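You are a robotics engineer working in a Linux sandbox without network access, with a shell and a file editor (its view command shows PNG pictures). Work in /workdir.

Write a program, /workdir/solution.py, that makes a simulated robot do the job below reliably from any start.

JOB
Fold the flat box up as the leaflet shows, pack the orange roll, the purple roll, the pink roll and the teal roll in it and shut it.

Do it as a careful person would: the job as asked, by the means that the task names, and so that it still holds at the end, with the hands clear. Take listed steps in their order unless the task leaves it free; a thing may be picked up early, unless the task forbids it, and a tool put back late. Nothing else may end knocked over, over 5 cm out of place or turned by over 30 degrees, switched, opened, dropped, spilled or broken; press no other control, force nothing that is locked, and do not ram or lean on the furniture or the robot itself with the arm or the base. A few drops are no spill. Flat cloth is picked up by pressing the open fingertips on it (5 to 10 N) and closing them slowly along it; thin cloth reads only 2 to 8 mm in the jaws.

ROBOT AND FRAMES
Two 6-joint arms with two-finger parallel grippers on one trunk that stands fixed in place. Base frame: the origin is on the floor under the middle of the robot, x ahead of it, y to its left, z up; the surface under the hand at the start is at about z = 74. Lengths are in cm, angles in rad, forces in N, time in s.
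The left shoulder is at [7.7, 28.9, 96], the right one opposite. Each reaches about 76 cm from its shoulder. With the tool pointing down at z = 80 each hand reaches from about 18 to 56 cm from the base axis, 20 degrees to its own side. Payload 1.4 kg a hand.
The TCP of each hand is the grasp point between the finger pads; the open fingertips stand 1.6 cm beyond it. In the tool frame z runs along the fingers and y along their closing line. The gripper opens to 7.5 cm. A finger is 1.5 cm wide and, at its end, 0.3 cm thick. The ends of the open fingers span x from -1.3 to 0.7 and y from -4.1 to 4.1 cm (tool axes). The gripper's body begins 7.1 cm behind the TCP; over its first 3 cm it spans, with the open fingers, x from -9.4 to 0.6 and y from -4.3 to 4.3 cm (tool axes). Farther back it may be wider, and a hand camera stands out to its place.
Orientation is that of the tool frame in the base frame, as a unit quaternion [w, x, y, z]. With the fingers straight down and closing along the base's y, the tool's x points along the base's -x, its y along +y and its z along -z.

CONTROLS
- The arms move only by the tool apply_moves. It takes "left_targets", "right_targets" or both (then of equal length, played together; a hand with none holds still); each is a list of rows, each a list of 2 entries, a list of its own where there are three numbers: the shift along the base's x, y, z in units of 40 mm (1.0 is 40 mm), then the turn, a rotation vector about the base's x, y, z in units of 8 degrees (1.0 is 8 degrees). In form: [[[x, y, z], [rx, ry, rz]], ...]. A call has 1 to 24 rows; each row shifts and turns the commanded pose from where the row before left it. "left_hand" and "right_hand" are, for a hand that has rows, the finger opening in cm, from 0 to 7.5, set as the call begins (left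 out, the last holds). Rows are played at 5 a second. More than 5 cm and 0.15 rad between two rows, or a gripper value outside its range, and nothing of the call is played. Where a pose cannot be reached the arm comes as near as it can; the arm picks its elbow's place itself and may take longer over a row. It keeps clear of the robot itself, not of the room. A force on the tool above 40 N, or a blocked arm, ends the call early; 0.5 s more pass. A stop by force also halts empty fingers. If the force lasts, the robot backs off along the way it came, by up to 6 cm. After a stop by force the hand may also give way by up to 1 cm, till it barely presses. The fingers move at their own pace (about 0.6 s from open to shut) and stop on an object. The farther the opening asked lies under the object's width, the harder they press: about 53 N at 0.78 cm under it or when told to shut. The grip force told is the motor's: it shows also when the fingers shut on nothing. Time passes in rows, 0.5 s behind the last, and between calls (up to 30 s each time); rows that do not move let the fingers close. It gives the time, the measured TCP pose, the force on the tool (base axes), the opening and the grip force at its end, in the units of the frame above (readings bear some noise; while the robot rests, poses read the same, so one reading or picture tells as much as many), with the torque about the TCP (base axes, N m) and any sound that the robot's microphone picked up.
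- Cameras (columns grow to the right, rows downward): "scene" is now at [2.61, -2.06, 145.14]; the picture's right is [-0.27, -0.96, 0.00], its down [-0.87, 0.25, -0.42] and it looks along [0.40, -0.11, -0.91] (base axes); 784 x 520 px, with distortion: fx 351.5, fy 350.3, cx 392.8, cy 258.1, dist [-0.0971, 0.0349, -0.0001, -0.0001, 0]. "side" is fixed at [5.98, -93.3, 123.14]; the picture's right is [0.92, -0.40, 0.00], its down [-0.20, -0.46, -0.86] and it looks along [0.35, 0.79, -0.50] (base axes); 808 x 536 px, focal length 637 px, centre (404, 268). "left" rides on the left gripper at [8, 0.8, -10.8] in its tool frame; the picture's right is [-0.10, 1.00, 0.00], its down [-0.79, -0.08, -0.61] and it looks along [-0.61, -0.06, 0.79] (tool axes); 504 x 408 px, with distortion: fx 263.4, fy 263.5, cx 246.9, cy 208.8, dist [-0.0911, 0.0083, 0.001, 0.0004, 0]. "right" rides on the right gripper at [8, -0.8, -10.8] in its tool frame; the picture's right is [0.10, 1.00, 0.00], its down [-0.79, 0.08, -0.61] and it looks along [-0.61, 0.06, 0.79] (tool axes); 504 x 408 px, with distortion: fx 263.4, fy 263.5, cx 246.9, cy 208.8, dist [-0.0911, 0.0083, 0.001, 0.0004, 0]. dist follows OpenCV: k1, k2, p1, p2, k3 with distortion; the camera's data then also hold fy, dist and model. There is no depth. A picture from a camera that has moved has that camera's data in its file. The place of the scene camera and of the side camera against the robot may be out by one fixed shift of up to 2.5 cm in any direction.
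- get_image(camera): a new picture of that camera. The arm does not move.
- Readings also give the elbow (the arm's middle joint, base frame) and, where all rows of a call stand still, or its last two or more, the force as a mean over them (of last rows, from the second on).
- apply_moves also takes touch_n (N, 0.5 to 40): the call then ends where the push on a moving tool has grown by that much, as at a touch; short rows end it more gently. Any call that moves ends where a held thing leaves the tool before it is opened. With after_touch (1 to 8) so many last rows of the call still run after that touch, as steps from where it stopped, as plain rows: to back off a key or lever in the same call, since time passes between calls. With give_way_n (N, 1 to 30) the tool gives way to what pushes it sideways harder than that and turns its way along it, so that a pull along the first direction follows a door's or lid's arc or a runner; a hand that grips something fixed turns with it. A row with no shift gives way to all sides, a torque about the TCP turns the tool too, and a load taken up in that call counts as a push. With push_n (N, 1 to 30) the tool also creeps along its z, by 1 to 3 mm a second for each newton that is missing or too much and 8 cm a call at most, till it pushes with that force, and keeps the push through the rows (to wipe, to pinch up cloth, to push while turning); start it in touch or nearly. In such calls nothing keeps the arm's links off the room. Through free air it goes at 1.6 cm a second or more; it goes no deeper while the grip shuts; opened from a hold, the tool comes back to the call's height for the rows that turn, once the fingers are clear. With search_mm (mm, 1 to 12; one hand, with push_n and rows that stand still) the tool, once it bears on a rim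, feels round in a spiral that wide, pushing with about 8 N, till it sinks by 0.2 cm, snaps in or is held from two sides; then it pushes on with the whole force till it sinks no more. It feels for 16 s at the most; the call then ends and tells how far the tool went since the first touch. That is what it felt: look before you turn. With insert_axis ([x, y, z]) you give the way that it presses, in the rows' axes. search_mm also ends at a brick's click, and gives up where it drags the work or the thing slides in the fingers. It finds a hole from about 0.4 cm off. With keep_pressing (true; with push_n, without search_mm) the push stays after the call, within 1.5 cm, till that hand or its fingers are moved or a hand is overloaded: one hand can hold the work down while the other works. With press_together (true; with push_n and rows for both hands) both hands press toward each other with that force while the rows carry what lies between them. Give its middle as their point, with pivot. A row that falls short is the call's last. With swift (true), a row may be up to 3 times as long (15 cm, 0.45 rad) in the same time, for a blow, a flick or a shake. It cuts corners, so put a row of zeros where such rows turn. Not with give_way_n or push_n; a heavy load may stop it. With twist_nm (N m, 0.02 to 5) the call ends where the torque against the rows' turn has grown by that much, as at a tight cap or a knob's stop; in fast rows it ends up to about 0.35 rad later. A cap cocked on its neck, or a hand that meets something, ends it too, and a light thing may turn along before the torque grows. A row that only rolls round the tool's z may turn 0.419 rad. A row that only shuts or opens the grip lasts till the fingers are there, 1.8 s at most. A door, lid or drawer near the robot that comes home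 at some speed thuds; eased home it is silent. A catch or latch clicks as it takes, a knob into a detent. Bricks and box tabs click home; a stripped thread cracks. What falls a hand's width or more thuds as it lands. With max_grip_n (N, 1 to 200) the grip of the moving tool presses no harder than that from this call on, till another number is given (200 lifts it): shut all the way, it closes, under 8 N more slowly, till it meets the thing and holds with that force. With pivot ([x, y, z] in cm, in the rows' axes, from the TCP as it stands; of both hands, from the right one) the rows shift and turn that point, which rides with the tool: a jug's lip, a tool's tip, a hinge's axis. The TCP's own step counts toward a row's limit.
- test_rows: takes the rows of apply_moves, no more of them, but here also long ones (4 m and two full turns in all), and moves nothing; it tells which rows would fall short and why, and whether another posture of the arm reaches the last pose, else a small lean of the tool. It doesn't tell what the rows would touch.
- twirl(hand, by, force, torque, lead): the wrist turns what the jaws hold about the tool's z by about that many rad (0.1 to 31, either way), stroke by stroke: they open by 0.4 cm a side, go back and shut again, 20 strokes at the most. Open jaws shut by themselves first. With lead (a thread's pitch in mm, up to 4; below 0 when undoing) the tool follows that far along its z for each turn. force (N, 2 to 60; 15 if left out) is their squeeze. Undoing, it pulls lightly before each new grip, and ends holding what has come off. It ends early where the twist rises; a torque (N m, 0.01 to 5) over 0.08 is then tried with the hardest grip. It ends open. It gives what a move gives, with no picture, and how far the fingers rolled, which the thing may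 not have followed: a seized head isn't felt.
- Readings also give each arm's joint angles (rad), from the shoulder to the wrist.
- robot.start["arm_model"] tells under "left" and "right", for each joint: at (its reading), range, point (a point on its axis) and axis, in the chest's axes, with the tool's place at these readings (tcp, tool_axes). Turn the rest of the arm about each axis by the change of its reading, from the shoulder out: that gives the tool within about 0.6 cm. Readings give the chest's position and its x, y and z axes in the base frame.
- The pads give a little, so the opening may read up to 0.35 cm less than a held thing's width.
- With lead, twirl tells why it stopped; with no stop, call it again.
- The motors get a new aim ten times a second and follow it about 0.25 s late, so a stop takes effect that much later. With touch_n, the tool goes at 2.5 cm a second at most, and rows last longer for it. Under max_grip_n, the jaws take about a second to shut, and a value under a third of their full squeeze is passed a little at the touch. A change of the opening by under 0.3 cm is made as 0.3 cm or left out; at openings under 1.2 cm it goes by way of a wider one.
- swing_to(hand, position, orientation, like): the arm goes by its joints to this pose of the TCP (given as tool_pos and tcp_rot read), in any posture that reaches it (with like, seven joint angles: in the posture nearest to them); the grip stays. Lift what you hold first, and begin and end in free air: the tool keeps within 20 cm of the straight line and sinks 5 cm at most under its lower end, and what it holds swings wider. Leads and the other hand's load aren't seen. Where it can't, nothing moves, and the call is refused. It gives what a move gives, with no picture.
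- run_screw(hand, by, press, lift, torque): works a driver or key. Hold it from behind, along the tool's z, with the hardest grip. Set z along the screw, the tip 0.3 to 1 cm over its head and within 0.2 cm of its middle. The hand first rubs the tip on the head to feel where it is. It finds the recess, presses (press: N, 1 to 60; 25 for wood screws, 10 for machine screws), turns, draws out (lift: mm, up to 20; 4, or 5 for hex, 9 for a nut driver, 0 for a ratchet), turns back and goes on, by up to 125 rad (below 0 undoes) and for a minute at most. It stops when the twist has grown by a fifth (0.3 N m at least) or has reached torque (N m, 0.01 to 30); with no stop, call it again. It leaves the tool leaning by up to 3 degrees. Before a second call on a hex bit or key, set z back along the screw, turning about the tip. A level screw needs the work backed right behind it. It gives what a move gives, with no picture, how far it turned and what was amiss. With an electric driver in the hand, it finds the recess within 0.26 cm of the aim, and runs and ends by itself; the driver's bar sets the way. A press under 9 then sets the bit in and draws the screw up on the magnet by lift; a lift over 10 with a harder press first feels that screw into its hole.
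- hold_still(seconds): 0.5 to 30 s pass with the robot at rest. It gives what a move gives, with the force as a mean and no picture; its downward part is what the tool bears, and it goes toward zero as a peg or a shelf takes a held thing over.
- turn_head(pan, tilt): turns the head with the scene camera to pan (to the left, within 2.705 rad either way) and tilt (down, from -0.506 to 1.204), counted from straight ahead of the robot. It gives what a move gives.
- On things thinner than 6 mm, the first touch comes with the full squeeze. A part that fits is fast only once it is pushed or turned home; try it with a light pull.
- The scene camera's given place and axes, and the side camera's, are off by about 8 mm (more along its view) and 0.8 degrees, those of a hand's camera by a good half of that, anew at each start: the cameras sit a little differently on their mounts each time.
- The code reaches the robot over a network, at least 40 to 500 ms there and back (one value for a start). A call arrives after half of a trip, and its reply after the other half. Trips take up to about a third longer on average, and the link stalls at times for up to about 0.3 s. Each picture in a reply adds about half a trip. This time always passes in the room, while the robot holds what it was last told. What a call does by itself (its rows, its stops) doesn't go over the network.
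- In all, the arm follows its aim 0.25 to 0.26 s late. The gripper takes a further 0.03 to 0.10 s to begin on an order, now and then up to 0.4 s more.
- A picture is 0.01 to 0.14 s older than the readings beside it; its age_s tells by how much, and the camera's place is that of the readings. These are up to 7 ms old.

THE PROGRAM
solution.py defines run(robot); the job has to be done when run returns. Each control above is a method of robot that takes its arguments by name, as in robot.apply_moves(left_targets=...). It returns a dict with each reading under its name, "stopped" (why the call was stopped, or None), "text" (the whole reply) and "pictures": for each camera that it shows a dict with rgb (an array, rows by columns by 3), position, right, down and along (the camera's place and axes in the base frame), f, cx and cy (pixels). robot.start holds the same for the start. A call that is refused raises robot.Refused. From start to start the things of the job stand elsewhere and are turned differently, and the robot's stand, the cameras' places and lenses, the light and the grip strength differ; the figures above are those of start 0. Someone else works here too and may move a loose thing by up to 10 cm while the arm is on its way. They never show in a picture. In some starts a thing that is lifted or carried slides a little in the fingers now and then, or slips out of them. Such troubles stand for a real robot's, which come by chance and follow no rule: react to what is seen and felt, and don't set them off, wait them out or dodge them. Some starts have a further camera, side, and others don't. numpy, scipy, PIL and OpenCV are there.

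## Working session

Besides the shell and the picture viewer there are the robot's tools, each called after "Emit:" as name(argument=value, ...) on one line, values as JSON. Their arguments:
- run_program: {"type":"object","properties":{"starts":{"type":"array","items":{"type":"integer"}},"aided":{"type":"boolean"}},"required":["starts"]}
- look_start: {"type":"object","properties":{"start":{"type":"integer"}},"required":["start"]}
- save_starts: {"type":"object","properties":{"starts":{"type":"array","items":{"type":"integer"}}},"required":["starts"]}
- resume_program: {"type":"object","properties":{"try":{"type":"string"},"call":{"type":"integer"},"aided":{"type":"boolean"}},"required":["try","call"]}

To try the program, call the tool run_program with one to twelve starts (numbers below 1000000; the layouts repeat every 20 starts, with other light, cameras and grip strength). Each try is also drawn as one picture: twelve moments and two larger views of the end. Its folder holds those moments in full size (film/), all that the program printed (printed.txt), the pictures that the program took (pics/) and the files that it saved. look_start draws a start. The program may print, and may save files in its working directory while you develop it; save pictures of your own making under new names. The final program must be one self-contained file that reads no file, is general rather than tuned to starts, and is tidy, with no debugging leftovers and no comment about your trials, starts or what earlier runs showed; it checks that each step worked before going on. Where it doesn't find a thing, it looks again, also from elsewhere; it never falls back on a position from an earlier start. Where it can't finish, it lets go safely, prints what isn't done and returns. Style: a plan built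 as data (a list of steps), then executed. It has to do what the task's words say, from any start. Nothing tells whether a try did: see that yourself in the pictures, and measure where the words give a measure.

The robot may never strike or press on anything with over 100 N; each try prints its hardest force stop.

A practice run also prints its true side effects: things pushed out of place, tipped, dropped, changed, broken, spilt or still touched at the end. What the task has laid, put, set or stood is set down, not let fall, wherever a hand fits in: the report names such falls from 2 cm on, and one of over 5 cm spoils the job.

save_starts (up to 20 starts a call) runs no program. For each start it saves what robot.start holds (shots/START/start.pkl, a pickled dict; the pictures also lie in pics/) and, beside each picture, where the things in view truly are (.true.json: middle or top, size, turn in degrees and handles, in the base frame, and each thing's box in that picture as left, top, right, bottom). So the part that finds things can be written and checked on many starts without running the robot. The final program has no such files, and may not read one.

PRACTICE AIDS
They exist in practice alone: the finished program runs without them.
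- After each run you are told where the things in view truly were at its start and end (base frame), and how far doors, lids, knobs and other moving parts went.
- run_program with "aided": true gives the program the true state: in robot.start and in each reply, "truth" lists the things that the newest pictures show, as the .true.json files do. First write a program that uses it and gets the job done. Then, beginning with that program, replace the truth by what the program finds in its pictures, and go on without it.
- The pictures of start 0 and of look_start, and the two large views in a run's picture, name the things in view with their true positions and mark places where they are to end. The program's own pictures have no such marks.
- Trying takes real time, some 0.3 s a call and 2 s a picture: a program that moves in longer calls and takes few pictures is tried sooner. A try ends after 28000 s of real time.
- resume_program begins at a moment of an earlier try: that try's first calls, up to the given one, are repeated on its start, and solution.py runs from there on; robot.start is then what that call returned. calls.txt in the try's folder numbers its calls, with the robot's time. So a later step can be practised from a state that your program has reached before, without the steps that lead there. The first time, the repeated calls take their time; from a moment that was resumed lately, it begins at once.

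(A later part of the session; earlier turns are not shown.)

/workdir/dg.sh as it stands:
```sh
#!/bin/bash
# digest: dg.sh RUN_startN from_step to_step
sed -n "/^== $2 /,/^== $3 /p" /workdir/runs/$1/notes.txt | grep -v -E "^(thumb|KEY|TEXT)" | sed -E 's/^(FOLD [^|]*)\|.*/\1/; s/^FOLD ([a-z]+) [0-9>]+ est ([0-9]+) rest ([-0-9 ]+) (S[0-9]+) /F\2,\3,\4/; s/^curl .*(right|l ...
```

```bash
cd /workdir && for s in 57 58 40 41 45 46 49 56 43 48 52 55; do echo $s $(grep -m1 "^back" runs/113_start$s/notes.txt) : $(awk '/^# == 14/{f=1} /^# == 15/{f=0} f' runs/113_start$s/log.txt | grep -v '^#' | grep -o -E " flap-?[0-9]+" | tr -d ' flap' | tr '\n' ' '); done; cat src/e_roll.py
```

```text
57 back right 0 20 -1 63 1.2 : 7 15 21 5 11 18 26 32 39 46 52 23 56 64 66 81 96 82 70 57 58 48
58 back right -1.5 20 -1 63 1.1 : 5 12 20 25 8 11 18 25 33 41 47 57 65 31 65 67 82 98 83 70 56 55 56 58 50
40 back right -3 30 -1 63 1.2 : 6 13 20 5 8 14 21 26 34 42 51 58 27 66 67 82 96 83 69 55 57 58 49
41 back right 0 20 -1 63 1.2 : 8 16 22 6 13 20 26 34 40 47 56 26 65 68 69 84 99 84 71 57 56 57 60 50
45 back right 0 20 -1 63 1.1 : 5 11 18 6 8 15 22 28 33 41 48 20 57 62 65 82 97 84 71 58 59 61 49
46 back right 0 20 -1 63 1.0 : 8 15 22 28 33 15 23 32 38 44 50 62 70 33 62 64 81 97 83 70 56 54 57 50
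49 back right 0 20 -1 63 1.2 : 5 12 19 4 5 11 17 25 32 40 46 56 25 64 66 69 83 98 84 71 58 59 50
56 back right 0 20 -1 63 0.9 : 8 14 18 5 12 15 22 28 35 42 16 38 45 52 74 94 81 69 56 58 59 48
43 back right 0 20 -1 63 1.2 : 7 14 21 27 9 10 18 26 33 42 50 58 68 32 66 68 69 84 99 85 71 57 54 53 58 52 50
48 back right -1.5 20 -1 63 1.2 : 1 6 14 21 5 8 13 18 24 31 38 44 52 22 65 68 70 84 98 85 72 59 61 50
52 back right 0 20 -1 63 1.0 : 7 14 21 25 32 14 25 33 39 45 54 64 73 34 64 65 80 98 84 70 57 54 57 51 50
55 back right 0 20 -1 63 1.1 : 7 14 20 5 12 21 26 34 40 47 19 58 63 66 82 97 84 70 57 59 50


# ---------------------------------------------------------------- folding a panel off the table

SLIDES = 62              # above this slant between a panel and a pad, its edge slides
PRESS, INWARD = 22, 3    # how the thumb bears on the card, N
OVERTURNING = vec(-5, -17)      # the same, while it pushes a steep panel over
PINCHED = 14             # from this angle on, an edge is high enough to be pinched
CREASE_YIELD = 1.25      # N cm for each cm of crease
CREASE_LENGTH = {name: 3.5 if "ear" in name else 15 if "wing" in name else 14.4 if name == "flap" else 16 for name in NAMES}
WIDTH = {"far side": 3.92, "near side": 3.92, "front wall": 3.89, "wall top": .68, "inner wall": 3.71,
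         "back wall": 3.92, "lid": 16.27, "flap": 3.1, "far wing": 3.1, "near wing": 3.1}


def springs_back_to(angle):
    return np.maximum(.6 * (angle - 13), 0)


def crease_torque(name, angle, rest):
    return CREASE_YIELD * CREASE_LENGTH[name] * np.clip((angle - rest) / (15 + rest / 1.5), -1, 1)


def heading(degrees):
    return vec(cos(degrees), sin(degrees))


def cross(a, b):
    return a[0] * b[1] - a[1] * b[0]


class Section:
    """A hand in a cut across a chain of panels. Points are (out, up) from the first crease, which lies on the table."""

    def __init__(self, robot, arm, chain, along, lean, flip):
        self.robot, self.arm, self.chain = robot, arm, chain
        self.along, self.lean, self.flip = along, lean, flip
        self.widths = np.array([WIDTH[name] for name in chain])
        self.aim()

    def aim(self):
        middle, self.axis = self.robot.box.crease(self.chain[0])
        self.axis = unit(self.axis * [1, 1, 0])
        self.middle, self.out = middle + self.axis * self.along, np.cross(UP, self.axis)
        self.rests = np.array([self.robot.box.angles[name] for name in self.chain])

    def point(self, out, up):
        return self.middle + self.out * out + UP * up

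    def pose(self, point, roll, side=0, back=0):
        """The hand with its fingertips' line through point, which lies side cm outward of the jaws' middle."""
        R = tool(self.out, roll, self.lean, self.flip)
        corner = .55 * np.sign(self.lean * self.flip)
        return placed(self.point(*(point + back * heading(roll + 90))), R, (corner, self.flip * side, TIP))

    def thumbed(self, roll, opening, thumb, back=0):
        return self.pose(thumb, roll, -opening / 2, back)

    def bear(self, roll, opening, thumb, force, twist=0, **options):
        """Roll the hand about the thumb, which exerts a force on the card."""
        goal = self.thumbed(roll, opening, thumb)
        self.robot.move(self.arm, goal, load=self.load(goal, thumb, force, twist), **options)

    def load(self, pose, point, force, twist=0):
        """A force (out, up) at a point, and a torque that folds."""
        return wrench(self.out * force[0] + UP * force[1], self.point(*point) - pose[0]) + np.r_[0, 0, 0, self.axis * twist]

    def bent(self, total):
        """The creases' angles with the last panel at this angle: they share alike until the first one yields."""
        shares = np.full(len(self.chain), min((total - self.rests.sum()) / len(self.chain), 14.0))
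        return self.rests + np.r_[total - self.rests.sum() - shares[1:].sum(), shares[1:]]

    def left_by(self, total):
        """The angles that the creases keep once the last panel has been at this angle."""
        return np.maximum(self.rests, springs_back_to(self.bent(total)))

    def corners(self, angles):
        slopes = np.cumsum(angles)
        return np.cumsum(np.c_[np.r_[0, self.widths * cos(slopes)], np.r_[0, self.widths * sin(slopes)]], 0)

    def edge(self, angles):
        """The outer rim of the last panel's edge."""
        return self.corners(angles)[-1] + HALF * heading(sum(angles) - 90)

    def total_at(self, height):
        """The last panel's angle when its edge is at this height."""
        totals = np.arange(0, 91, 5.)
        return np.interp(height, [self.edge(self.bent(total))[1] for total in totals], totals)

    def grip(self, total, inset, depth, steepest=90):
        """The roll, the opening and the thumb's place that hold the panel at an angle; None if there are none.

        The thumb stands inset from the crease. The edge sticks depth up the other pad until the panel slants
        enough to let it slide.
        """
        roll, way, deep = 0, heading(total), np.interp(total, (115, 140), (.38, .28)) * self.widths.sum()

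        def roll_for(depth):
            roll = np.degrees(np.arctan2(*edge[::-1]) - np.arcsin(min(1, depth / np.linalg.norm(edge))))
            return roll if total - roll < 90 else np.degrees(np.arctan2(*(edge - depth * way)[::-1]))

        for _ in range(2):
            thumb = vec(-inset, HALF + .28 * sin(np.clip(roll, 0, steepest)))
            edge = self.edge(self.bent(total)) - thumb
            roll = roll_for(np.interp(total - roll_for(depth), (SLIDES, SLIDES + 25), (depth, deep)))
        locked, roll = roll > steepest > total - SLIDES, min(roll, steepest)
        opening = edge @ heading(roll) if total - roll < 90 else cross(edge, way) / sin(total - roll)
        return None if locked or opening < 1.3 or edge @ heading(roll) < .45 else (roll, opening, thumb)

    def pinch(self, angles, roll, depth, back=0):
        """With the edge depth up the outer pad and the inner fingertip on the panel: the pose and the opening."""
        slant = min(sum(angles) - roll, 90)
        opening = (depth * cos(slant) + 2 * HALF) / sin(slant)
        return self.pose(self.edge(angles), roll, opening / 2, back - depth), opening

    def bending(self, pose, angles, press):
        """The load that bends the creases while it keeps the first one on the table."""
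        return self.load(pose, (0, 0), (0, -press), crease_torque(self.chain[0], angles[0], self.rests[0]))

    def room(self, poses, opening, press=5, also=()):
        """For each pose how well the arm takes it; negative if it does not."""
        q = joints_of(self.arm, poses)
        touching = [PANELS[self.chain[0]][0]] + family(self.chain[0]) + list(also)
        room = np.minimum(self.arm.margin(q) * 10 - .5, 3 * (self.middle[0] - self.robot.brink))
        reached = room > 0
        if reached.any():
            room[reached] = np.minimum(room[reached], self.robot.clearance(self.arm, q[reached], opening, None, touching, False, press) - .3)
        return room


def sections(robot, chain, leans=range(-30, 31, 10)):
    return [Section(robot, arm, chain, along, lean, flip)
            for arm in robot.arms.values() for along in (0, -1.5, 1.5, -3, 3) for lean in leans for flip in (1, -1)]


def first_grip(cut):
    """How far behind the crease the thumb can stand, and how far up the other pad the edge then lies."""
    width, rest = cut.widths.sum(), cut.rests.sum()
    share, opening = (.38, WIDE - .5) if rest < 50 else (.6, 6.6)
    depth = np.clip(cut.edge(cut.rests)[1], 0, share * width)
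    return next(d for d in np.arange(width + 1.5, 0, -.05) if cut.grip(rest, d, depth)[1] < opening), depth


def over_thumb(cut, roll, opening, thumb, height):
    """The hand above its place; at a raised panel it keeps further out, so that the outer finger clears the edge."""
    return lifted(cut.thumbed(roll, opening, thumb + vec(min(cut.edge(cut.rests)[1] / 2, 1, -thumb[0] / 3), 0)), height)


def plan_thumb(robot, chain):
    """The hand and its place that fold a chain best. A panel that lies nearly flat only rises with an upright hand."""
    flat = sum(robot.box.angles[name] for name in chain) < 9
    cuts = sections(robot, chain, (0,) if flat else (0, -10, 10, -20, 20))
    inset, depth = first_grip(cuts[0])
    first, opening, thumb = cuts[0].grip(cuts[0].rests.sum(), inset, depth)
    rolls = np.r_[first, np.arange(38, first, -5.)[::-1]]

    def rate(cut):
        poses = [over_thumb(cut, first, opening, thumb, 7)] + [cut.thumbed(roll, opening, thumb) for roll in rolls]
        rooms = np.minimum.accumulate(cut.room(poses, WIDE, PRESS))[1:]
        cut.steepest, room = rolls[rooms > 0].max(initial=0), rooms[rolls >= 20][0]
        if room <= 0:
            return 0
        if cut.rests.sum() < 40:
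            strain = max(cut.arm.lead(cut.arm.joints(*poses[1]), wrench(-PRESS * UP)) - 8.3, 0)
        else:
            rolled = cut.thumbed(min(27, cut.steepest), opening, thumb)
            strain = max(cut.arm.lead(cut.arm.joints(*rolled), cut.load(rolled, thumb, OVERTURNING)) - 10, 0) / 2
        return max(.05, min(room, 1.5) / 4 + cut.steepest / 45 - abs(cut.lean) / 150 - abs(cut.along) / 70 - strain / 3)

    return best_of(cuts, rate)


def plant_thumb(robot, chain, press=PRESS, inset=np.inf):
    """Press one finger on the card, at most inset behind a crease, with the other on the table at the panel's edge."""
    cut = planned(robot, plan_thumb, chain)
    arm, (farthest, depth) = cut.arm, first_grip(cut)
    inset = min(inset, farthest)
    roll, opening, thumb = cut.grip(cut.rests.sum(), inset, depth)
    roll, wide = roll - 1, min(opening + .6, WIDE)
    note("thumb", chain, arm.name, cut.along, cut.lean, cut.flip, cut.steepest, f"rest {cut.rests.sum():.0f} inset {inset:.1f} depth {depth:.1f}")
    robot.make_way(arm, [over_thumb(cut, roll, wide, thumb, 7), cut.thumbed(cut.steepest, opening, thumb)])
    robot.travel(arm, over_thumb(cut, roll, wide, thumb, 7), WIDE)
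    robot.look(arm.name)
    cut.aim()
    if depth > 1:
        robot.move(arm, over_thumb(cut, roll, wide, thumb, 4.5), step=1, wait=1)
        robot.settle(arm, .35, 2)
    robot.move(arm, over_thumb(cut, roll, wide, thumb, 1.4), lifted(cut.thumbed(roll, wide, thumb), 1.2), step=1, grip=wide, wait=1)
    robot.settle(arm, .25)
    cut.middle += UP * robot.land(arm, cut.thumbed(roll, wide, thumb))
    cut.bear(roll, opening, thumb, (0, -2), grip=opening - .2, squeeze=20, wait=3)
    for share in (.5, 1):
        cut.bear(roll, opening, thumb, share * vec(-INWARD, -press), wait=3)
    return cut, inset, depth


def lift_thumb(robot, cut, inset, roll, reached, opening):
    for press in (.5 * PRESS, 1):
        cut.bear(np.clip(roll, 8, 25), opening, vec(-inset, 2 * HALF), (0, -press), swing=7, grip=opening, squeeze=20, wait=2)
    robot.rise(cut.arm)
    robot.box = robot.box.folded(dict(zip(cut.chain, cut.left_by(reached))))


def fold(robot, chain, squeeze, inset):
    """With the thumb planted, the other finger carries a panel's edge up by friction, until one of them slips."""
    press, squash = max(PRESS, squeeze + 3), .012 * squeeze
    cut, inset, depth = plant_thumb(robot, chain, press, inset)
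    arm, reached = cut.arm, cut.rests.sum()
    roll, opening, thumb = cut.grip(reached, inset, depth)
    robot.move(arm, load=arm.load, grip=opening - 2.5, squeeze=squeeze, wait=4)
    T0(cut, roll, squeeze)
    inset += np.clip(arm.opening + squash - opening, -.8, .3)
    for total in np.arange(reached + 7, 85, 7):
        grip = cut.grip(total, max(inset, .1), depth, cut.steepest)
        if not grip or cut.left_by(reached).sum() > PINCHED + 5:
            break
        roll, opening, thumb = grip
        try:
            cut.bear(roll, opening, thumb, (-INWARD, -press if roll < 10 else -PRESS), 25, swing=4.5)
        except Stopped:
            break
        slipped = max(opening - squash - arm.opening, 0) / cos(roll)
        T1(cut, roll, total, slipped)
        if arm.squeeze < 1.2 or slipped > 1:
            break
        reached = max(reached, min(total, cut.total_at(2 * HALF + arm.opening * sin(roll))))
        inset -= slipped
        cut.middle -= cut.out * slipped
    if cut.rests.sum() >= 2:       # a raised edge always gains a little
        reached = max(reached, next(total for total in range(90) if cut.left_by(total).sum() > cut.rests.sum() + 1.4))
    lift_thumb(robot, cut, inset, roll, reached, arm.opening + .6)
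    T2(cut, reached)


def flatten(robot, chain, most):
    """Push a steep panel over to the angle most: with the thumb planted, the other fingertip pushes its face."""
    cut, inset, depth = plant_thumb(robot, chain, -OVERTURNING[1])
    arm, reached, roll = cut.arm, cut.rests.sum(), 0
    for total in np.linspace(reached, most, 9)[1:]:
        grip = cut.grip(total, inset, depth, cut.steepest)
        if not grip:
            break
        roll, opening, thumb = grip
        try:
            force = np.interp(total, (115, 140), (-2, OVERTURNING[0])), OVERTURNING[1]
            twist = np.interp(total, (125, 150), (10, -15))
            cut.bear(roll, opening, thumb, force, twist, swing=4.5, grip=opening - .25, squeeze=20, wait=1)
        except Stopped:
            break
        trace(f"total {total:.0f} roll {roll:.0f} opening {opening:.2f} wider {arm.opening + .25 - opening:.2f} inset {inset:.2f}")
        reached = total
    lift_thumb(robot, cut, inset, roll, reached, WIDE)
    return arm


def take_edge(robot, cut, roll, depth, closed, press):
    """Straddle a raised edge and shut the jaws on it, while the panel rises to the angles closed."""
    arm = cut.arm
    robot.travel(arm, cut.pinch(cut.rests, roll, depth, depth + 5)[0], 6)
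    robot.look(arm.name)
    cut.aim()
    pose, opening = cut.pinch(cut.rests, roll, depth)
    robot.move(arm, cut.pinch(cut.rests, roll, depth, depth + 1)[0], step=1, grip=opening + 1.2, wait=1)
    robot.settle(arm, .25)
    if cut.edge(cut.rests)[1] - depth * cos(roll) < .4:
        cut.middle += UP * robot.land(arm, pose)
    else:
        robot.move(arm, pose, step=.4, wait=2)
    for share in (1 / 3, 2 / 3, 1):
        cut.middle += UP * .1
        angles = cut.rests + (closed - cut.rests) * share
        pose, opening = cut.pinch(angles, roll, depth)
        robot.move(arm, pose, load=cut.bending(pose, angles, press), grip=opening * (opening > 1.2), squeeze=200, step=.6, wait=2)
    if not arm.pinches():
        if cut.rests.sum() < 40:
            robot.box = robot.box.folded(dict.fromkeys(cut.chain, 2 / len(cut.chain)))
        raise Failed(f"the fingers missed the {cut.chain[-1]}")


def steer(robot, cut, start, end, depth, press, wait=0):
    """Bend a pinched panel's chain from one set of angles toward another, as far as the arm reaches. Returns the angles reached."""
    def pose(angles):
        return cut.pinch(angles, sum(angles) - 90, depth)[0]

    count = max(1, int(np.ceil(max(np.abs(np.cumsum(end - start)).max() / 20, np.linalg.norm(cut.edge(end) - cut.edge(start)) / 5))))
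    stages = [angles for angles in np.linspace(start, end, 4 * count + 1)[1:] if cut.arm.margin(cut.arm.joints(*pose(angles)), 0) > 0]
    for i in range(0, len(stages), 4):
        start = stages[i:i + 4][-1]
        robot.move(cut.arm, *map(pose, stages[i:i + 4]), swing=9, step=3, load=cut.bending(pose(start), start, press),
                   wait=wait * (i + 4 >= len(stages)))
        cut.rests = np.maximum(cut.rests, springs_back_to(start))
    return start


def pinch_depth(cut, roll):
    """How far up the outer pad a raised edge can be taken."""
    return min(2.2, (cut.edge(cut.rests)[1] + HALF) / cos(roll), (cut.widths[-1] - .6) * sin(cut.rests.sum() - roll))


def plan_curl(robot, chain):
    rolls = np.arange(-25, 76, 5.)

    def rate(cut):
        turning = cut.room([cut.pinch(cut.bent(90 + roll), roll, 2)[0] for roll in rolls], 1)
        entering = cut.room([cut.pinch(cut.rests, roll, pinch_depth(cut, roll), back)[0] for roll in rolls[:6] for back in (0, 6)], 6)
        starts = np.flatnonzero(np.minimum(turning[:6], entering.reshape(-1, 2).min(1)) > 0)
        if not len(starts):
            return 0
        first = starts[np.abs(rolls[starts] - np.clip(cut.rests.sum() - 40, -25, 0)).argmin()]
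        cut.rolls = rolls[first], rolls[first + np.argmax(np.r_[turning[first:], -1] < 0) - 1]
        return (cut.rolls[1] - .4 * max(cut.rolls[0] - cut.rests.sum() + 40, 0) - abs(cut.lean) / 6 - abs(cut.along) / 3) / 35

    return best_of(sections(robot, chain), rate)


def curl(robot, chain):
    """Pinch a raised panel and turn it over, so that it springs back to a steep angle."""
    cut = planned(robot, plan_curl, chain)
    arm, (first, last), press = cut.arm, cut.rolls, 5
    depth = pinch_depth(cut, first)
    note("curl", chain, arm.name, cut.along, cut.lean, cut.flip, first, last, round(depth, 1))
    closed, over = cut.bent(90 + first), cut.bent(90 + last)
    robot.make_way(arm, [cut.pinch(cut.bent(90 + roll), roll, depth, back)[0] for roll in (first, last / 2, last) for back in (0, 7)])
    take_edge(robot, cut, first, depth, closed, press)
    over = steer(robot, cut, closed, over, depth, press, wait=2)
    eased = steer(robot, cut, over, cut.bent(max(cut.rests.sum(), 90 + first)), depth, 1, wait=1)
    robot.move(arm, grip=3, wait=3)
    robot.move(arm, cut.pinch(eased, sum(eased) - 90, depth, depth + 4)[0], step=1.2, grip=4)
    robot.box = robot.box.folded(dict(zip(chain, cut.rests)))
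    return arm
```

```bash
cd /workdir && cat src/g_front.py
```

```text
# ---------------------------------------------------------------- rolling the front wall over the ears

FRONT = ["front wall", "wall top", "inner wall"]
WALL_TOP = 4.22

# The outer finger holds the front wall while the inner one comes over it. Each row: the wall's angle, how far up it
# the outer fingertip is, the hand's roll, its opening, and the outward force and the torque that it exerts.
UNDER = vec(17, 3.1, -45, WIDE, 0, 0)
LIFTING = np.array([(47, 3.0, -49, WIDE, -4, 20), (66, 3.0, -54, WIDE, -5, 20), (85, 2.9, -58, WIDE, -5.5, 20),
                    (88, 2.7, -66, 6.6, -4, 14), (89, 2.7, -66, 5.8, -4, 14), (90, 2.7, -66, 5.0, -4, 14), (90, 2.7, -64, 4.3, -4, 14)])
ROLLING = np.array([(90, 2.7, -52, 3.7, -3, 12), (89, 2.7, -38, 3.5, -2, 12), (88, 2.7, -26, 3.4, -1, 12),
                    (88, 2.7, -16, 3.2, 0, 10), (88, 2.2, -5, 3.0, 0, 8)])
CLOSING = np.array([(89, height, 0, opening, -1, 8) for height, opening in ((2, 2.9), (1.7, 2.5), (1.5, 2.1), (1.5, 1.7), (1.5, 1.35))])
SHEARING = np.array([(90, 1.5, roll, 1 + roll / 30, -1, 8 + 5 * roll) for roll in (0, 4, 8, 12)])

LOCKED = dict.fromkeys(FRONT + ["far side", "near side", "far front ear", "near front ear"], 89)
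# The three creases as the edge is taken, once the wall top is creased, and with the front wall raised.
CLOSED, EASED, LIFTED = vec(6, 47, 12), vec(12, 60, 3), vec(52, 48, 0)


def front_shape(*angles):
    return dict(zip(FRONT, angles))


def front_bend(box):
    return box.angles["wall top"] + box.angles["inner wall"]


def base_hold(robot, arm, poses, press, ys):
    """Where the other hand can press the base down, out of the way of these poses; None if nowhere."""
    holds = (brace_pose(robot, robot.other(arm), [(x, y) for x in (0, -3, 3)], joints_of(arm, poses), press) for y in ys)
    return next((hold for hold in holds if hold is not None), None)


def hold_base(robot, pose):
    brace(robot, robot.arms["right"], pose, 20, .15 * robot.box.R[:, 1])


def front_cuts(robot):
    return [cut for cut in sections(robot, FRONT) if cut.arm.name == "left"]


def curled(roll):
    return vec(9, roll + 71, 10)


def front_grip(cut):
    """The roll with which the inner wall's edge is taken, how deep, and the creases' angles once it is held."""
    roll = np.clip(cut.rests.sum() - 90, -25, 15)
    closed = CLOSED if cut.rests[0] < 10 else cut.rests + vec(0, 90 + roll - cut.rests.sum(), 0)
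    return closed.sum() - 90, pinch_depth(cut, closed.sum() - 90), closed


def plan_raise(robot):
    rolls, cuts = np.arange(10, 31, 5), front_cuts(robot)
    first, depth, closed = front_grip(cuts[0])

    def pose(cut, angles, back=0):
        return cut.pinch(angles, angles.sum() - 90, depth, back)[0]

    def rate(cut):
        poses = [cut.pinch(cut.rests, first, depth, back)[0] for back in (6, 0)] + [pose(cut, LIFTED)]
        rooms = np.minimum.accumulate(cut.room(poses + [pose(cut, curled(roll)) for roll in rolls], 4, 0, NAMES))[3:]
        cut.most = rolls[rooms > 0].max(initial=0)
        return cut.most and (cut.most + 15 - abs(cut.lean) / 3 - abs(cut.along)) / 32

    rating, cut = best_of(cuts, rate)
    lifting = [pose(cut, EASED), pose(cut, LIFTED), pose(cut, LIFTED, 5)]
    curling = [pose(cut, closed, 7), pose(cut, curled(cut.most))]
    if rating <= 0:
        return 0, None
    holds = [base_hold(robot, cut.arm, curling + lifting, 20, (0, -2))] * 2
    if holds[0] is None:        # held far back, the base would rise with the front wall
        holds = base_hold(robot, cut.arm, curling + lifting[:1], 20, (-2, -4, -6)), base_hold(robot, cut.arm, lifting, 20, (0, -2, -4))
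    return rating * all(hold is not None for hold in holds), (cut, holds)


def raise_front(robot):
    """Pinch the inner wall's lifted edge, crease the wall top by it, and then the front wall."""
    let_go(robot)
    cut, holds = planned(robot, plan_raise)
    arm, over, (first, depth, closed) = cut.arm, curled(cut.most), front_grip(cut)
    note("raise", arm.name, cut.along, cut.lean, cut.flip, cut.most, round(depth, 1))
    hold_base(robot, holds[0])
    take_edge(robot, cut, first, depth, closed, 2)
    robot.box = robot.box.folded(front_shape(*closed))

    def bend(angles, force, twist):
        """How much higher than planned the hand stays."""
        goal = cut.pinch(angles, angles.sum() - 90, depth)[0]
        if arm.margin(arm.joints(*goal)) <= 0:
            return 0
        trace(angles.round(), np.round(force, 1))
        robot.move(arm, goal, step=.5, swing=5, load=cut.load(goal, cut.corners(angles)[1], force, twist), wait=2)
        return arm.now[0][2] - goal[0][2]

    push, high = 4, 0
    for angles in *np.linspace(closed, over, 6), over, over:
        high = bend(angles, (-4, -push), 20)
        push = np.clip(push + np.clip(max(6 - arm.felt[2], 3 * high), -1, 2), 3, 14)
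    depth += np.clip(-high - .3, 0, 1.2)      # the front wall lay on the table, so a low hand holds the card that much deeper
    if holds[1] is not holds[0]:
        bend(EASED, (0, 0), 5)
        hold_base(robot, holds[1])
    bend(EASED, (0, 3), 5)
    for angles in np.linspace(EASED, LIFTED, 4)[1:]:
        bend(angles, 4.8 * heading(angles[0] + 90), 0)
    rests = springs_back_to(np.maximum(over, LIFTED))
    bend(rests, (0, 0), 0)
    robot.move(arm, grip=4, wait=3)
    robot.box = robot.box.folded(front_shape(*rests))
    with contextlib.suppress(Stopped):
        robot.move(arm, cut.pinch(rests, rests.sum() - 90, depth, 5)[0], step=1.2)


def on_front(cut, angle, height, roll, opening, *_, back=0):
    """The hand with its outer finger against the front wall."""
    tip = height * heading(angle) + HALF * heading(angle - 90)
    corner = (WIDTH["front wall"] + .2) * heading(angle) + HALF * heading(angle - 90)
    tip = tip + heading(roll) * max(0, (corner - tip) @ heading(roll))
    return cut.pose(tip, roll, opening / 2, back)


def plan_roll(robot):
    def poses(cut):
        return [on_front(cut, *UNDER, back=6)] + [on_front(cut, *stage) for stage in (UNDER, *LIFTING, *ROLLING, *SHEARING[::3])]

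    def rate(cut):
        room = cut.room(poses(cut), 5, 8, NAMES).min()
        return (room > 0) * (min(room, 1) + 2 - abs(cut.lean) / 20 - abs(cut.along) / 5) / 1.8

    rating, cut = best_of(front_cuts(robot), rate)
    hold = base_hold(robot, cut.arm, poses(cut)[::3] + poses(cut)[-1:], 20, (0, -2, -4, -6)) if rating > 0 else None
    return rating * (hold is not None), (cut, hold)


def face_front(robot):
    """Bring the left hand before the front wall and measure how that stands."""
    cut, hold = planned(robot, plan_roll)
    note("roll", cut.arm.name, cut.along, cut.lean, cut.flip)
    hold_base(robot, hold)
    robot.travel(cut.arm, on_front(cut, *UNDER, back=6), WIDE)
    guesses = [robot.box.folded(front_shape(wall, 50, inner)) for wall in (8, 25, 48) for inner in (3, 38)]
    robot.look("left", {"front wall": (0, 62), "inner wall": (-30, 70)}, guesses=guesses)
    bend = front_bend(robot.box)        # the wall top is too narrow to tell its two creases apart
    robot.box = robot.box.folded({"wall top": min(bend - 4, 57), "inner wall": max(4, bend - 57)})
    check(robot, "front")
    cut.aim()
    return cut


def roll_front(robot, cut):
    """Raise the front wall with one finger, turn the inner wall down with the other and squeeze the tabs home."""
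    arm = cut.arm
    robot.move(arm, on_front(cut, *UNDER), step=1, wait=1)
    robot.settle(arm, .25)
    robot.box = robot.box.folded(front_shape(50, 50, 40))
    effort, inward, push = 1, 0, 0

    def go(stage, **options):
        """Go to a stage, with the inward and the downward push; how far outward and upward of it the hand stays."""
        trace(stage, round(effort, 2), round(inward, 1), round(push, 1))
        goal = on_front(cut, *stage)
        force = effort * vec(stage[4], 6.7 * cos(stage[0])) - (1.5 * inward, push)
        load = cut.load(goal, (0, 0), force, effort * stage[5] + 5 * inward)
        with contextlib.suppress(Stopped):
            robot.move(arm, goal, step=.5, swing=4, load=load, **{"grip": stage[3], "squeeze": 200, "wait": 1, **options})
        error = arm.now[0] - goal[0] + TIP * (arm.now[1] - goal[1])[:, 2]
        return vec(error @ cut.out, error[2])

    more = 0
    for stage in LIFTING[:2]:
        for _ in range(4):
            effort = .75 * max(crease_torque("front wall", stage[0], cut.rests[0]) / 20, 0) + more
            behind = go(stage) @ heading(stage[0] - 90)
            more = np.clip(more + .2 * behind, -.2, .7)
            if behind < .5:
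                break
    effort = 1
    for stage in LIFTING[2:]:
        for _ in range(4):
            out, up = go(stage)
            astray = up - np.clip(up, -.8, .5)
            push = np.clip(push + np.clip(4 * astray, -1.5, 2.5), -8, 6)
            if out > .35:
                inward = min(inward + min(out, 1), 2)
            elif abs(astray) < .15:
                break
        if max(out, abs(up)) > 1.5:
            raise Failed("the front wall does not rise")
    push = max(push, 0)
    for stage in ROLLING:
        for _ in range(9 if stage[1] < 2.5 else 3):
            up = go(stage)[1]
            if up < .3:
                break
            push = min(push + min(3 * up, 2.5), 22)
        if up > 1.8:
            break
    if up > .6:
        raise Failed("the inner wall does not go down")
    push, inward = push / 2 * (up > -1), 0
    for stage in CLOSING:
        for _ in range(3):
            up = go(stage)[1]
            push = np.clip(push + np.clip(2 * up, -2, 2), -2, 15 if stage[3] > 2.2 else 4)
            if up < .4:
                break
    push = min(push, 2)
    for squeeze in (22, 35, 48):
        go(SHEARING[0], grip=0, squeeze=squeeze, wait=5)
        if arm.opening < 1.15:
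            break
    if arm.opening < .6:
        raise Failed("the fingers missed the inner wall")
    push = 4
    for stage in SHEARING:
        go(stage, grip=0, squeeze=22, wait=2)
    robot.move(arm, grip=3, load=arm.load * [1, 1, 1, 0, 0, 0], wait=3)
    robot.move(arm, wait=2)
    robot.rise(arm, 6)
    robot.box = robot.box.folded(LOCKED)


def on_wall_top(box, R):
    return placed(box.at((0, 8.2, WALL_TOP + .1)), R)


def plan_press(robot):
    def rate(option):
        arm, lean, R = option
        room = merit(robot, arm, [lifted(on_wall_top(robot.box, R), by) for by in (0, 5)], other=False, press=15)
        return min(room, 1) * (1.5 - abs(lean) / 40 - .3 * (arm.name == "left"))

    return best_of([(arm, lean, tool(robot.box.R[:, 0], 0, lean, flip))
                    for arm in robot.arms.values() for lean in (0, -15, 15) for flip in (1, -1)], rate)


def press_home(robot):
    """Press on the wall top with both fingertips until the inner wall's tabs are home in their slots."""
    arm, _, R = planned(robot, plan_press)
    robot.make_way(arm, [lifted(on_wall_top(robot.box, R), by) for by in (0, 5)])
    robot.travel(arm, lifted(on_wall_top(robot.box, R), 5), WIDE)
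    robot.look(arm.name)
    pose = on_wall_top(robot.box, R)
    robot.move(arm, lifted(pose, 1), wait=1)
    robot.settle(arm, .2)
    pose = lifted(pose, robot.land(arm, pose))
    with contextlib.suppress(Stopped):
        for force in (5, 10, 15, 20, 24, 28):
            robot.move(arm, pose, load=wrench(-UP * force, TIP * R[:, 2]), wait=1)
            if arm.felt[2] > 26 and robot.clicks >= 2 or np.linalg.norm(arm.told[0] - pose[0]) > 7.8:
                break
    robot.move(arm, wait=4)
    robot.rise(arm)
```

```bash
cd /workdir && cat src/j_plan.py
```

```text
# ---------------------------------------------------------------- the steps

HEAD_POSES = (-.15, 1.08), (-.45, 1.0), (.15, 1.0), (-.15, .85)
# Views of the blank for each hand: a place in box axes, and the hand's heading, roll and lean.
VIEWS = {"right": (((2, 0, 16), 0, 0, 0), ((0, -4, 8), 90, 15, 0), ((-2, -8, 8), -60, -20, 0), ((0, -18, 9), 0, 15, -20)),
         "left": (((0, 6, 14), -50, 0, -15), ((0, 8, 9), 0, -20, 0), ((0, 8, 9), -110, 15, -20))}
EARS = "far front ear", "near front ear", "far back ear", "near back ear"
FRONT_SHAPES = LOCKED, *(front_shape(*angles) for angles in ((52, 57, 40), (52, 35, 4), (28, 40, 5), (3, 25, 8)))
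LID_SHAPES = RAISED, SHUT, *({**RAISED, "back wall": wall, "lid": lid} for wall, lid in ((50, 28), (54, 58), (85, 82)))
# Grips that lift an edge: the squeeze, and how far behind the crease the thumb stands at most. A flat edge meets only
# the fingertip's rim and needs a hard squeeze, under which the thumb soon slips; a raised one sticks to the pad.
FLAT_GRIPS = (25, 4), (20, .9), (20, 4), (25, .9), (13, 4)
CHAIN_GRIPS = (13, 4), (18, 4), (25, 4)         # the thumb must not get onto the narrow wall top
RAISED_GRIPS = (8, 4), (10, 4), (6, 4), (18, 4)
UNTOUCHED = (38.5, -17, -7)     # where the search for a good place begins


def clear_hands(robot):
    """Put back a roll that is held, let go of the box and park both hands."""
    arm, grasp = robot.carrying or (None, None)
    if arm and holds_roll(arm):
        robot.travel(arm, lifted(grasp, OVER_WALLS))
        set_down(robot, arm, grasp)
    robot.carrying = None
    for arm in sorted(robot.arms.values(), key=lambda arm: arm is robot.bracing):
        if arm is robot.bracing:
            let_go(robot)
        elif robot.box and robot.clearance(arm, arm.goal, arm.opening, other=False) < 1.5:
            robot.move(arm, grip=WIDE if arm.opening > 4 else 3.5, squeeze=200, wait=4)
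            p, R = arm.pose(arm.goal)
            if arm.margin(arm.joints(p - 4 * R[:, 2], R), 0) > 0:
                robot.move(arm, (p - 4 * R[:, 2], R), step=1)
            robot.rise(arm)
    for name in ("right", "left"):
        robot.park(robot.arms[name])


def see_box(robot, view):
    """Find the box in a scene picture, wherever it has got to and whatever has sprung back; the view, placed against it."""
    known = robot.box
    changes = known and (LID_SHAPES if known.angles["back wall"] > 10 else FRONT_SHAPES if front_bend(known) > 30 else None)
    shapes = [known.folded(change) for change in changes] if changes else [known]
    guesses = [box for box in [find_box(view, shape) for shape in shapes] + shapes if box]
    if not guesses:
        raise Failed("the box cannot be seen")
    return robot.look("scene", slid=1.5, guesses=guesses, view=view)


def find_things(robot):
    """With the hands clear, find the box, the leaflet and the rolls; the head turns further if one is not seen."""
    clear_hands(robot)
    robot.rolls = {colour: place for colour, place in robot.rolls.items() if colour in robot.packed}
    for pan, tilt in HEAD_POSES:
        robot.take(robot.api.turn_head(pan=pan, tilt=tilt))
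        try:
            view = see_box(robot, robot.view("scene"))
        except Failed as trouble:
            missing = str(trouble)
            continue
        see_packed(robot, view)
        robot.leaflet = robot.leaflet or find_leaflet(view)
        missing = [f"the {colour} roll" for colour in SPOTS if colour not in robot.rolls] + ["the leaflet"] * (not robot.leaflet)
        if not missing:
            return
        missing = " and ".join(missing) + " cannot be seen"
    raise Failed(missing)


def survey(robot):
    robot.leaflet = None
    find_things(robot)
    robot.tray, robot.brink = list(robot.rolls.values()), min(SURE_TABLE, robot.box.place[0] - 7)


def calibrate(robot, name):
    """Look at the blank in several postures, which tells how far the arm's readings are off."""
    arm = robot.arms[name]

    def serves(pose):
        return merit(robot, arm, [pose]) > 1 and len(card_edges(arm.lens(pose), robot.box)[0]) > 110

    robot.park(robot.other(arm))
    for spot, angle, roll, lean in VIEWS[name]:
        poses = (placed(robot.box.at(spot + vec(x, y, 0)), tool(turn(UP, angle + swung) @ Y, roll, lean + more))
                 for x in (0, -4, 4) for y in (0, 5, 10) for swung in (0, -25, 25) for more in (0, -15, -30, -45, 15))
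        for pose in itertools.islice(filter(serves, poses), 1):
            robot.travel(arm, pose, WIDE)
            robot.look(name, slid=0)
    robot.park(arm)
    robot.look("scene", slid=0)
    note("cal", name, np.degrees(arm.offset).round(1))


def panel_needs(robot, name):
    stages = (0, plan_thumb), (18, plan_curl), (75, plan_thumb)
    return [({name: angle}, planner, [name]) for angle, planner in stages if angle > robot.box.angles[name] - 30]


def lift_off(robot, chain):
    """Fold a chain of panels until its edge stays high enough to be pinched; where one grip slips, the next is tried."""
    flat, raised = itertools.cycle(CHAIN_GRIPS if len(chain) > 1 else FLAT_GRIPS), itertools.cycle(RAISED_GRIPS)
    for _ in range(12):
        rest = sum(robot.box.angles[name] for name in chain)
        if rest >= PINCHED:
            return
        fold(robot, chain, *next(flat if rest < 2 else raised))
    raise Failed(f"the {chain[-1]} does not come off the table")


def vantage(robot, arm, name, shapes):
    """How sharply, and from which pose, a hand camera tells a crease's angle best, by edges that stand against the table."""
    box, parent = robot.box, PANELS[name][0]
    creases = [name] + [other for other in NAMES[1:] if other != name and box.angles[other]]
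    known = np.diag(np.r_[1, 1, 1, .05, .05, .05, 20, np.full(len(creases) - 1, 4)] ** -2)
    middle = (2 * box.on(parent, OUTLINES[parent].mean(0)) + box.crease(name)[0]) / 3

    def sharpness(pose, shape):
        lens = arm.lens(pose)
        points, normals, owners = card_edges(lens, shape)
        if len(points) < 40:
            return 0
        bare = shape.cast(lens.eye, lens.rays(lens.project(points) + 7 * normals))[0] == 0
        J = edge_rates(lens, shape, points[bare], normals[bare], owners[bare], creases)
        return np.linalg.inv(J.T @ J / 9 + known)[6, 6] ** -.5

    def rate(pose):
        return merit(robot, arm, [pose], touching=()) > 1.5 and min(sharpness(pose, shape) for shape in shapes)

    axes = [tool(turn(UP, angle) @ X, 0, lean) for angle in range(0, 360, 30) for lean in (-20, 0, 20, 40)]
    return best_of([placed(middle - far * R @ arm.camera[1][:, 2], R, arm.camera[0]) for R in axes for far in (23, 29)], rate)


def face(robot, arm, name, shapes):
    """Take a hand camera to where it tells these shapes of the box apart."""
    rating, pose = vantage(robot, arm, name, shapes)
    note(f"vantage {rating:.1f}")
    if not rating:
        raise Failed(f"no view of the {name}")
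    robot.travel(arm, pose, WIDE)


def stand_up(robot, name, wished):
    """Fold a panel until it stays upright by itself; with each push a little less will do."""
    make_room(robot, panel_needs(robot, name), wished)
    for enough in (84, 83, 80, 78, 77, 76):
        lift_off(robot, [name])
        arm = curl(robot, [name]) if robot.box.angles[name] < 48 else flatten(robot, [name], 160)
        face(robot, arm, name, [robot.box.folded({name: robot.box.angles[name] + off}) for off in (-10, 8)])
        robot.look(arm.name, {name: (10, 106), **{ear: (-24, 4) for ear in family(name)[1:]}}, 1.5)
        check(robot, "measured")
        if robot.box.angles[name] >= enough:
            return
    raise Failed(f"the {name} does not stay up")


def turn_ear(robot, name, least):
    make_room(robot, [({}, plan_ear, ear) for ear in EARS if robot.box.angles[ear] < 40], UNTOUCHED, .7)
    for _ in range(2):
        fold_ear(robot, name)
        if robot.box.angles[name] >= least:
            return
    raise Failed(f"the {name} does not stay in")


def ready_to_roll(box):
    return box.angles["front wall"] > 13 and front_bend(box) > 38


def lift_front(robot):
    """Crease the front wall and the wall top so far that the inner wall can be rolled in. Returns the hand's place for that."""
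    for _ in range(4):
        if front_bend(robot.box) > 30:
            make_room(robot, [({}, plan_roll)], (37, -14, -15), .5)
            cut = face_front(robot)
            if ready_to_roll(robot.box):
                return cut
        let_go(robot)
        if front_bend(robot.box) < PINCHED and robot.box.angles["front wall"] < 12:
            make_room(robot, [({}, plan_thumb, FRONT[1:])], (38.5, -15, -10))
            lift_off(robot, FRONT[1:])
        make_room(robot, [({}, plan_raise), (front_shape(25, 45, 0), plan_roll)], (37, -14, -15), .7)
        raise_front(robot)
    raise Failed("the front wall does not stay up")


def lock_front(robot):
    """Roll the inner wall in and press it home. Its tabs click as they go in, and without them the front wall springs back."""
    if robot.box.angles["front wall"] < 80:
        cut = lift_front(robot)
        robot.clicks = 0
        roll_front(robot, cut)
        find_things(robot)
        check(robot, "rolled")
    for _ in range(3):
        if robot.box.angles["front wall"] > 80:
            press_home(robot)
            find_things(robot)
            check(robot, "pressed")
        if robot.clicks >= 2:
            break
    if robot.box.angles["front wall"] < 80:
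        raise Failed("the tabs do not go into their slots")


def last_needs(robot, angles):
    return [(angles, plan_lid)] + [(angles, plan_carry, colour) for colour in SPOTS if colour not in robot.packed]


def lift_back(robot):
    if robot.box.angles["back wall"] < 10:
        flap = [({}, plan_thumb, ["flap"])] if robot.box.angles["flap"] < PINCHED else []
        make_room(robot, flap + [({"flap": max(17, robot.box.angles["flap"])}, plan_back)] + last_needs(robot, RAISED), (37, -12, 0))
        lift_off(robot, ["flap"])
        arm = raise_back(robot)
        check(robot, "back")
        robot.look(arm.name, {"back wall": (0, 45), "flap": (20, 80)})
    if robot.box.angles["back wall"] < 10:
        raise Failed("the back wall does not stay up")


def pack(robot, *colours):
    for colour in colours:
        for _ in range(3):
            if colour not in robot.packed and colour in robot.rolls:
                carry(robot, colour)
        if np.abs(robot.box.local(robot.rolls.get(colour, (0, 99)))).max() > 5.6:
            raise Failed(f"the {colour} roll is not seen in the box")
        robot.packed.add(colour)


def is_shut(box):
    return box.angles["back wall"] + box.angles["lid"] > 176


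def close(robot):
    """Shut the lid, and see with the hands clear that it stays shut."""
    if not is_shut(robot.box):
        make_room(robot, [({}, plan_lid)], (35, -12, 0), .6)
        shut_lid(robot)
        find_things(robot)
        check(robot, "shut")
    if not is_shut(robot.box):
        raise Failed("the lid springs open")


PLAN = [
    ("find the blank, the rolls and the leaflet", survey),
    ("measure the right arm", calibrate, "right"),
    ("measure the left arm", calibrate, "left"),
    ("measure again where the things are", survey),
    ("fold the far side up", stand_up, "far side", UNTOUCHED),
    ("fold the near side up", stand_up, "near side", UNTOUCHED),
    ("fold the far back ear in", turn_ear, "far back ear", 78),
    ("fold the far front ear in", turn_ear, "far front ear", 62),
    ("fold the near front ear in", turn_ear, "near front ear", 62),
    ("fold the near back ear in", turn_ear, "near back ear", 78),
    ("fold the front wall up", lift_front),
    ("roll the inner wall in and lock its tabs", lock_front),
    ("fold the far wing in", stand_up, "far wing", (39, -12, 0)),
    ("fold the near wing in", stand_up, "near wing", (39, -12, 0)),
    ("fold the flap in and the back wall up", lift_back),
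    *((f"pack the {colour} roll", pack, colour) for colour in ("orange", "purple", "pink", "teal")),
    ("see that all rolls lie at their places", pack, *SPOTS),
    ("shut the lid", close),
]


def attempt(robot, text, action, *arguments):
    """Do a step; after a mishap, clear the hands, look round and try again. Tells whether it worked."""
    robot.wary = 0
    for again in range(7):
        try:
            if again and action is not survey:
                find_things(robot)
            action(robot, *arguments)
            return True
        except (Failed, robot.api.Refused) as trouble:
            print(f"Trying to {text}: {trouble}")
            note("FAILED", trouble)
            check(robot, "failed")
    return False
```

```bash
cd /workdir && for s in 55 52 56 46 41; do echo "--- $s"; W=260 ./dg.sh 113_start$s 10 12 | tr ';' '\n' | grep -v -E "^(thumb|vantage|room|HEARD)" | cut -c1-150 | tr '\n' ';' | cut -c1-2600; echo; done
```

```text
--- 55
;== 10 call 473;F12,12 -1,S13;F14,18 -1,S8;F16,26 1,S10;slide;raise left -1.5 -30 1 25 1.3;brace right [ 3. -4. 0.3] [-0.4 0.4 -0.8];brace right [-0.6 -0.1 0.3] [ 0.1 0.5 -0.9];roll left 0 -30 1;brace right [-0. -4. 0.3] [ 0.3 0.4 -0.9];646 front fw18/19 wt52/55 iw6/4 B38,-22,-17 d1.4,1.7,2.8;646 done 882s cpu 149 B38,-22,-17 d1.4,1.7,2.8;;== 11 call 646;roll left 0 -30 1;648 front fw18/24 wt52/49 B38,-22,-17 d1.7,1.1,3.5;FAILED the front wall does not rise;663 failed fw19/50 wt89/50 iw12/40 B37,-22,-15 d1.1,0.7,5.5;roll left 0 -30 1;brace right [-3. -4. 0.3] [-0.2 0.7 -0.7];683 front fw15/16 wt49/57 iw5/4 B37,-22,-14 d1.5,1.4,3.6;FAILED the front wall does not rise;695 failed ffe85/84 fw65/50 wt60/50 iw8/40 B37,-22,-14 d1.5,1.2,3.6;roll left 0 -30 1;brace right [-3. -4. 0.3] [-0.2 0.7 -0.7];716 front ffe82/84 fw45/28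 wt56/57 iw7/18 B37,-22,-14 d1.8,3.1,3.3;FAILED the front wall does not rise;733 failed fs83/83 ffe86/84 fw74/50 wt56/50 iw7/40 B37,-23,-16 d2.0,2.4,1.3;roll left 0 -30 1;brace right [ 0. -4. 0.3] [-0.2 0.5 -0.9];754 front ffe82/84 fw45/47 wt56/57 iw7/5 B37,-23,-16 d1.6,1.1,2.9;STOP 767 2 (left hand): the held thing left the tool;STOP 771 1 (left hand): the arm was blocked (hand on something outside);STOP 775 2 (left hand): the arm was blocked (hand on something outside);STOP 779 2 (left hand): the arm was blocked (hand on something outside);STOP 783 2 (left hand): the arm was blocked (hand on something outside);STOP 786 2 (left hand): the held thing left the tool;STOP 790 2 (left hand): the arm was blocked;STOP 794 2 (left hand): the arm was blocked;STOP 798 2 (left hand): the arm was blocked;STOP 802 2 (left hand): the arm was blocked;STOP 803 1 (left hand): the held thing left the tool;STOP 806 2 (left hand): the held thing left the tool;STOP 810 2 (left hand): the arm was blocked (hand on something outside);STOP 814 2 (left hand): the arm was blocked (hand on something outside);STOP 818 2 (left hand): the arm was blocked (hand on something outside);STOP 822 2 (left hand): the arm was blocked (hand on something outside);FAILED the front wall does not rise;824 failed fw29/50 wt103/50 iw15/40 B37,-23,-16 d1.7,0.8,2.9;roll left 0 -30 1;brace right [-0. -4. 0.3] [-0.2 0.5 -0.9];843 front fw37/40 wt60/57 iw6/9 B37,-23,-16 d1.6,1.0,2.8;STOP 863 2 (left hand): the held thing left the tool;STOP 867 2 (left hand): the arm was blocked;STOP 871 2 (left hand): the arm was blocked;STOP 875 2 (left hand): the arm was blocked;STOP 879 2 (left hand): the arm was blocked;FAILED the front wall does not rise;881 failed fs87/83 fw34/50 wt104/50 iw13/40 B37,-

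--- 52
;== 10 call 472;F13,11 -1,S13;F15,18 -1,S8;slide;raise left 1.5 -30 1 25 1.2;brace right [ 0. -6. 0.3] [ 0.3 0.7 -0.7];brace right [3.4 0. 0.3] [ 0.2 0.7 -0.7];roll left 0 -20 1;brace right [-0. -6. 0.3] [ 0.3 0.7 -0.7];612 front fw20/25 wt48/47 iw5/4 B36,-21,-12 d1.0,-0.1,-0.1;612 done 559s cpu 113 B36,-21,-12 d1.0,-0.1,-0.1;;== 11 call 612;roll left 0 -20 1;614 front B36,-21,-12 d0.8,-0.2,-0.1;FAILED the front wall does not rise;622 failed ffe88/84 fw82/50 wt72/50 iw5/40 B35,-21,-13 d0.7,-0.3,-1.1;roll left 0 -20 1;brace right [-0. -6. 0.3] [ 0.3 0.7 -0.7];644 front ffe82/84 fw44/53 wt56/48 iw5/4 B35,-21,-13 d0.7,0.0,-0.3;STOP 678 2 (left hand): the force on the tool passed its limit at 40 N (the readings are from after the ;STOP 684 2 (left hand): the held thing left the tool;STOP 688 2 (left hand): the held thing left the tool;STOP 692 2 (left hand): the held thing left the tool;STOP 696 2 (left hand): the held thing left the tool;714 rolled fs88/89 ns88/89 ffe90/89 nfe90/89 fw89/89 wt80/89 iw99/89 B36,-21,-13 d0.8,0.2,0.4;740 pressed wt90/89 iw89/89 B36,-21,-13 d0.7,0.1,0.3;740 done 1357s cpu 231 B36,-21,-13 d0.7,0.1,0.3;;== 12 call 740;;

--- 56
;== 10 call 414;F9,10 -1,S13;F13,17 -1,S8;F14,20 -1,S10;slide;raise left -3 -30 1 30 1.2;brace right [ 3. -2. 0.3] [-0.4 0.4 -0.8];roll left 0 -30 1;brace right [-3. -2. 0.3] [-0. 0.8 -0.5];567 front fw18/38 wt57/35 iw7/4 B38,-22,-21 d1.0,-1.8,0.6;567 done 516s cpu 112 B38,-22,-21 d1.0,-1.8,0.6;;== 11 call 567;roll left -1.5 -20 1;569 front fw18/18 wt57/57 B38,-22,-21 d0.8,-0.4,0.6;621 rolled fs86/89 ns87/89 ffe84/89 fw52/52 iw45/40 B38,-22,-21 d1.1,0.0,0.6;FAILED the tabs do not go into their slots;621 failed B38,-22,-21 d1.1,0.0,0.6;roll left 0 -30 1;brace right [-0. -4. 0.3] [-0.2 0.5 -0.9];637 front fw52/23 iw45/48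 B38,-22,-21 d1.6,2.0,1.4;STOP 644 2 (left hand): the arm was blocked (hand on something outside);STOP 648 2 (left hand): the arm was blocked (hand on something outside);STOP 652 2 (left hand): the arm was blocked (hand on something outside);STOP 655 2 (left hand): the arm was blocked (hand on something outside);STOP 659 2 (left hand): the arm was blocked (hand on something outside);STOP 663 2 (left hand): the arm was blocked (hand on something outside);STOP 666 2 (left hand): the arm was blocked (hand on something outside);STOP 671 2 (left hand): the arm was blocked (hand on something outside);STOP 674 2 (left hand): the arm was blocked (hand on something outside);FAILED the front wall does not rise;676 failed fs82/89 fw61/50 wt56/50 iw45/40 B38,-22,-22 d1.6,1.8,0.4;roll left 0 -30 1;brace right [ 0. -4. 0.3] [-0.2 0.5 -0.9];697 front fw52/47 wt56/57 iw45/47 B38,-22,-22 d1.1,0.3,0.2;STOP 734 2 (left hand): the held thing left the tool;752 rolled fs88/89 ffe90/89 fw89/89 wt80/89 iw99/89 B38,-22,-22 d1.2,0.0,-0.1;777 pressed wt90/89 iw89/89 B38,-22,-22 d1.2,-0.1,-0.2;777 done 1687s cpu 295 B38,-22,-22 d1.2,-0.1,-0.2;;== 12 call 777;;

--- 46
;== 10 call 379;F9,10 -1,S13;F12,15 -1,S8;F14,22 -1,S10;F16,26 1,S6;slide;raise left 1.5 -30 1 25 1.3;brace right [ 0. -6. 0.3] [ 0.2 0.7 -0.7];brace right [ 0.1 -0. 0.3] [ 0.1 0.5 -0.9];roll left -1.5 -20 1;brace right [ 0. -6. 0.3] [ 0.2 0.7 -0.7];568 front fw18/20 wt55/55 iw7/4 B36,-20,-17 d1.0,0.1,0.3;568 done 837s cpu 119 B36,-20,-17 d1.0,0.1,0.3;;== 11 call 568;roll left -1.5 -20 1;570 front B36,-20,-17 d0.7,-0.1,0.0;STOP 593 2 (left hand): the held thing left the tool;619 rolled fs88/89 ns88/89 ffe90/89 fw89/89 wt80/89 iw99/89 B36,-20,-17 d0.9,0.1,0.4;642 pressed wt91/89 iw88/89 B36,-20,-17 d0.8,0.1,0.3;642 done 939s cpu 154 B36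,-20,-17 d0.8,0.1,0.3;;== 12 call 642;;

--- 41
;== 10 call 489;F5,6 -1,S13;F12,12 -1,S8;F17,28 -0,S10;slide;raise left -1.5 -20 1 20 1.4;brace right [-3. -4. 0.3] [-0.2 0.7 -0.7];STOP 600 5 (left hand): the held thing left the tool;brace right [2.8 0.2 0.3] [-0.2 0.7 -0.7];roll left 0 -20 1;brace right [-0. -4. 0.3] [ 0.3 0.7 -0.7];647 front fw24/26 wt46/47 iw0/4 B34,-20,-10 d0.5,0.9,0.8;647 done 788s cpu 132 B34,-20,-10 d0.5,0.9,0.8;;== 11 call 647;roll left 0 -20 1;649 front B34,-20,-10 d0.5,1.0,1.1;STOP 671 2 (left hand): the held thing left the tool;690 rolled fs88/89 ns88/89 ffe90/89 fw89/89 wt79/89 iw99/89 B32,-21,-4 d0.5,0.5,1.8;716 pressed wt90/89 iw88/89 B32,-21,-4 d0.5,0.5,1.7;716 done 1011s cpu 185 B32,-21,-4 d0.5,0.5,1.7;;== 12 call 716;;
```

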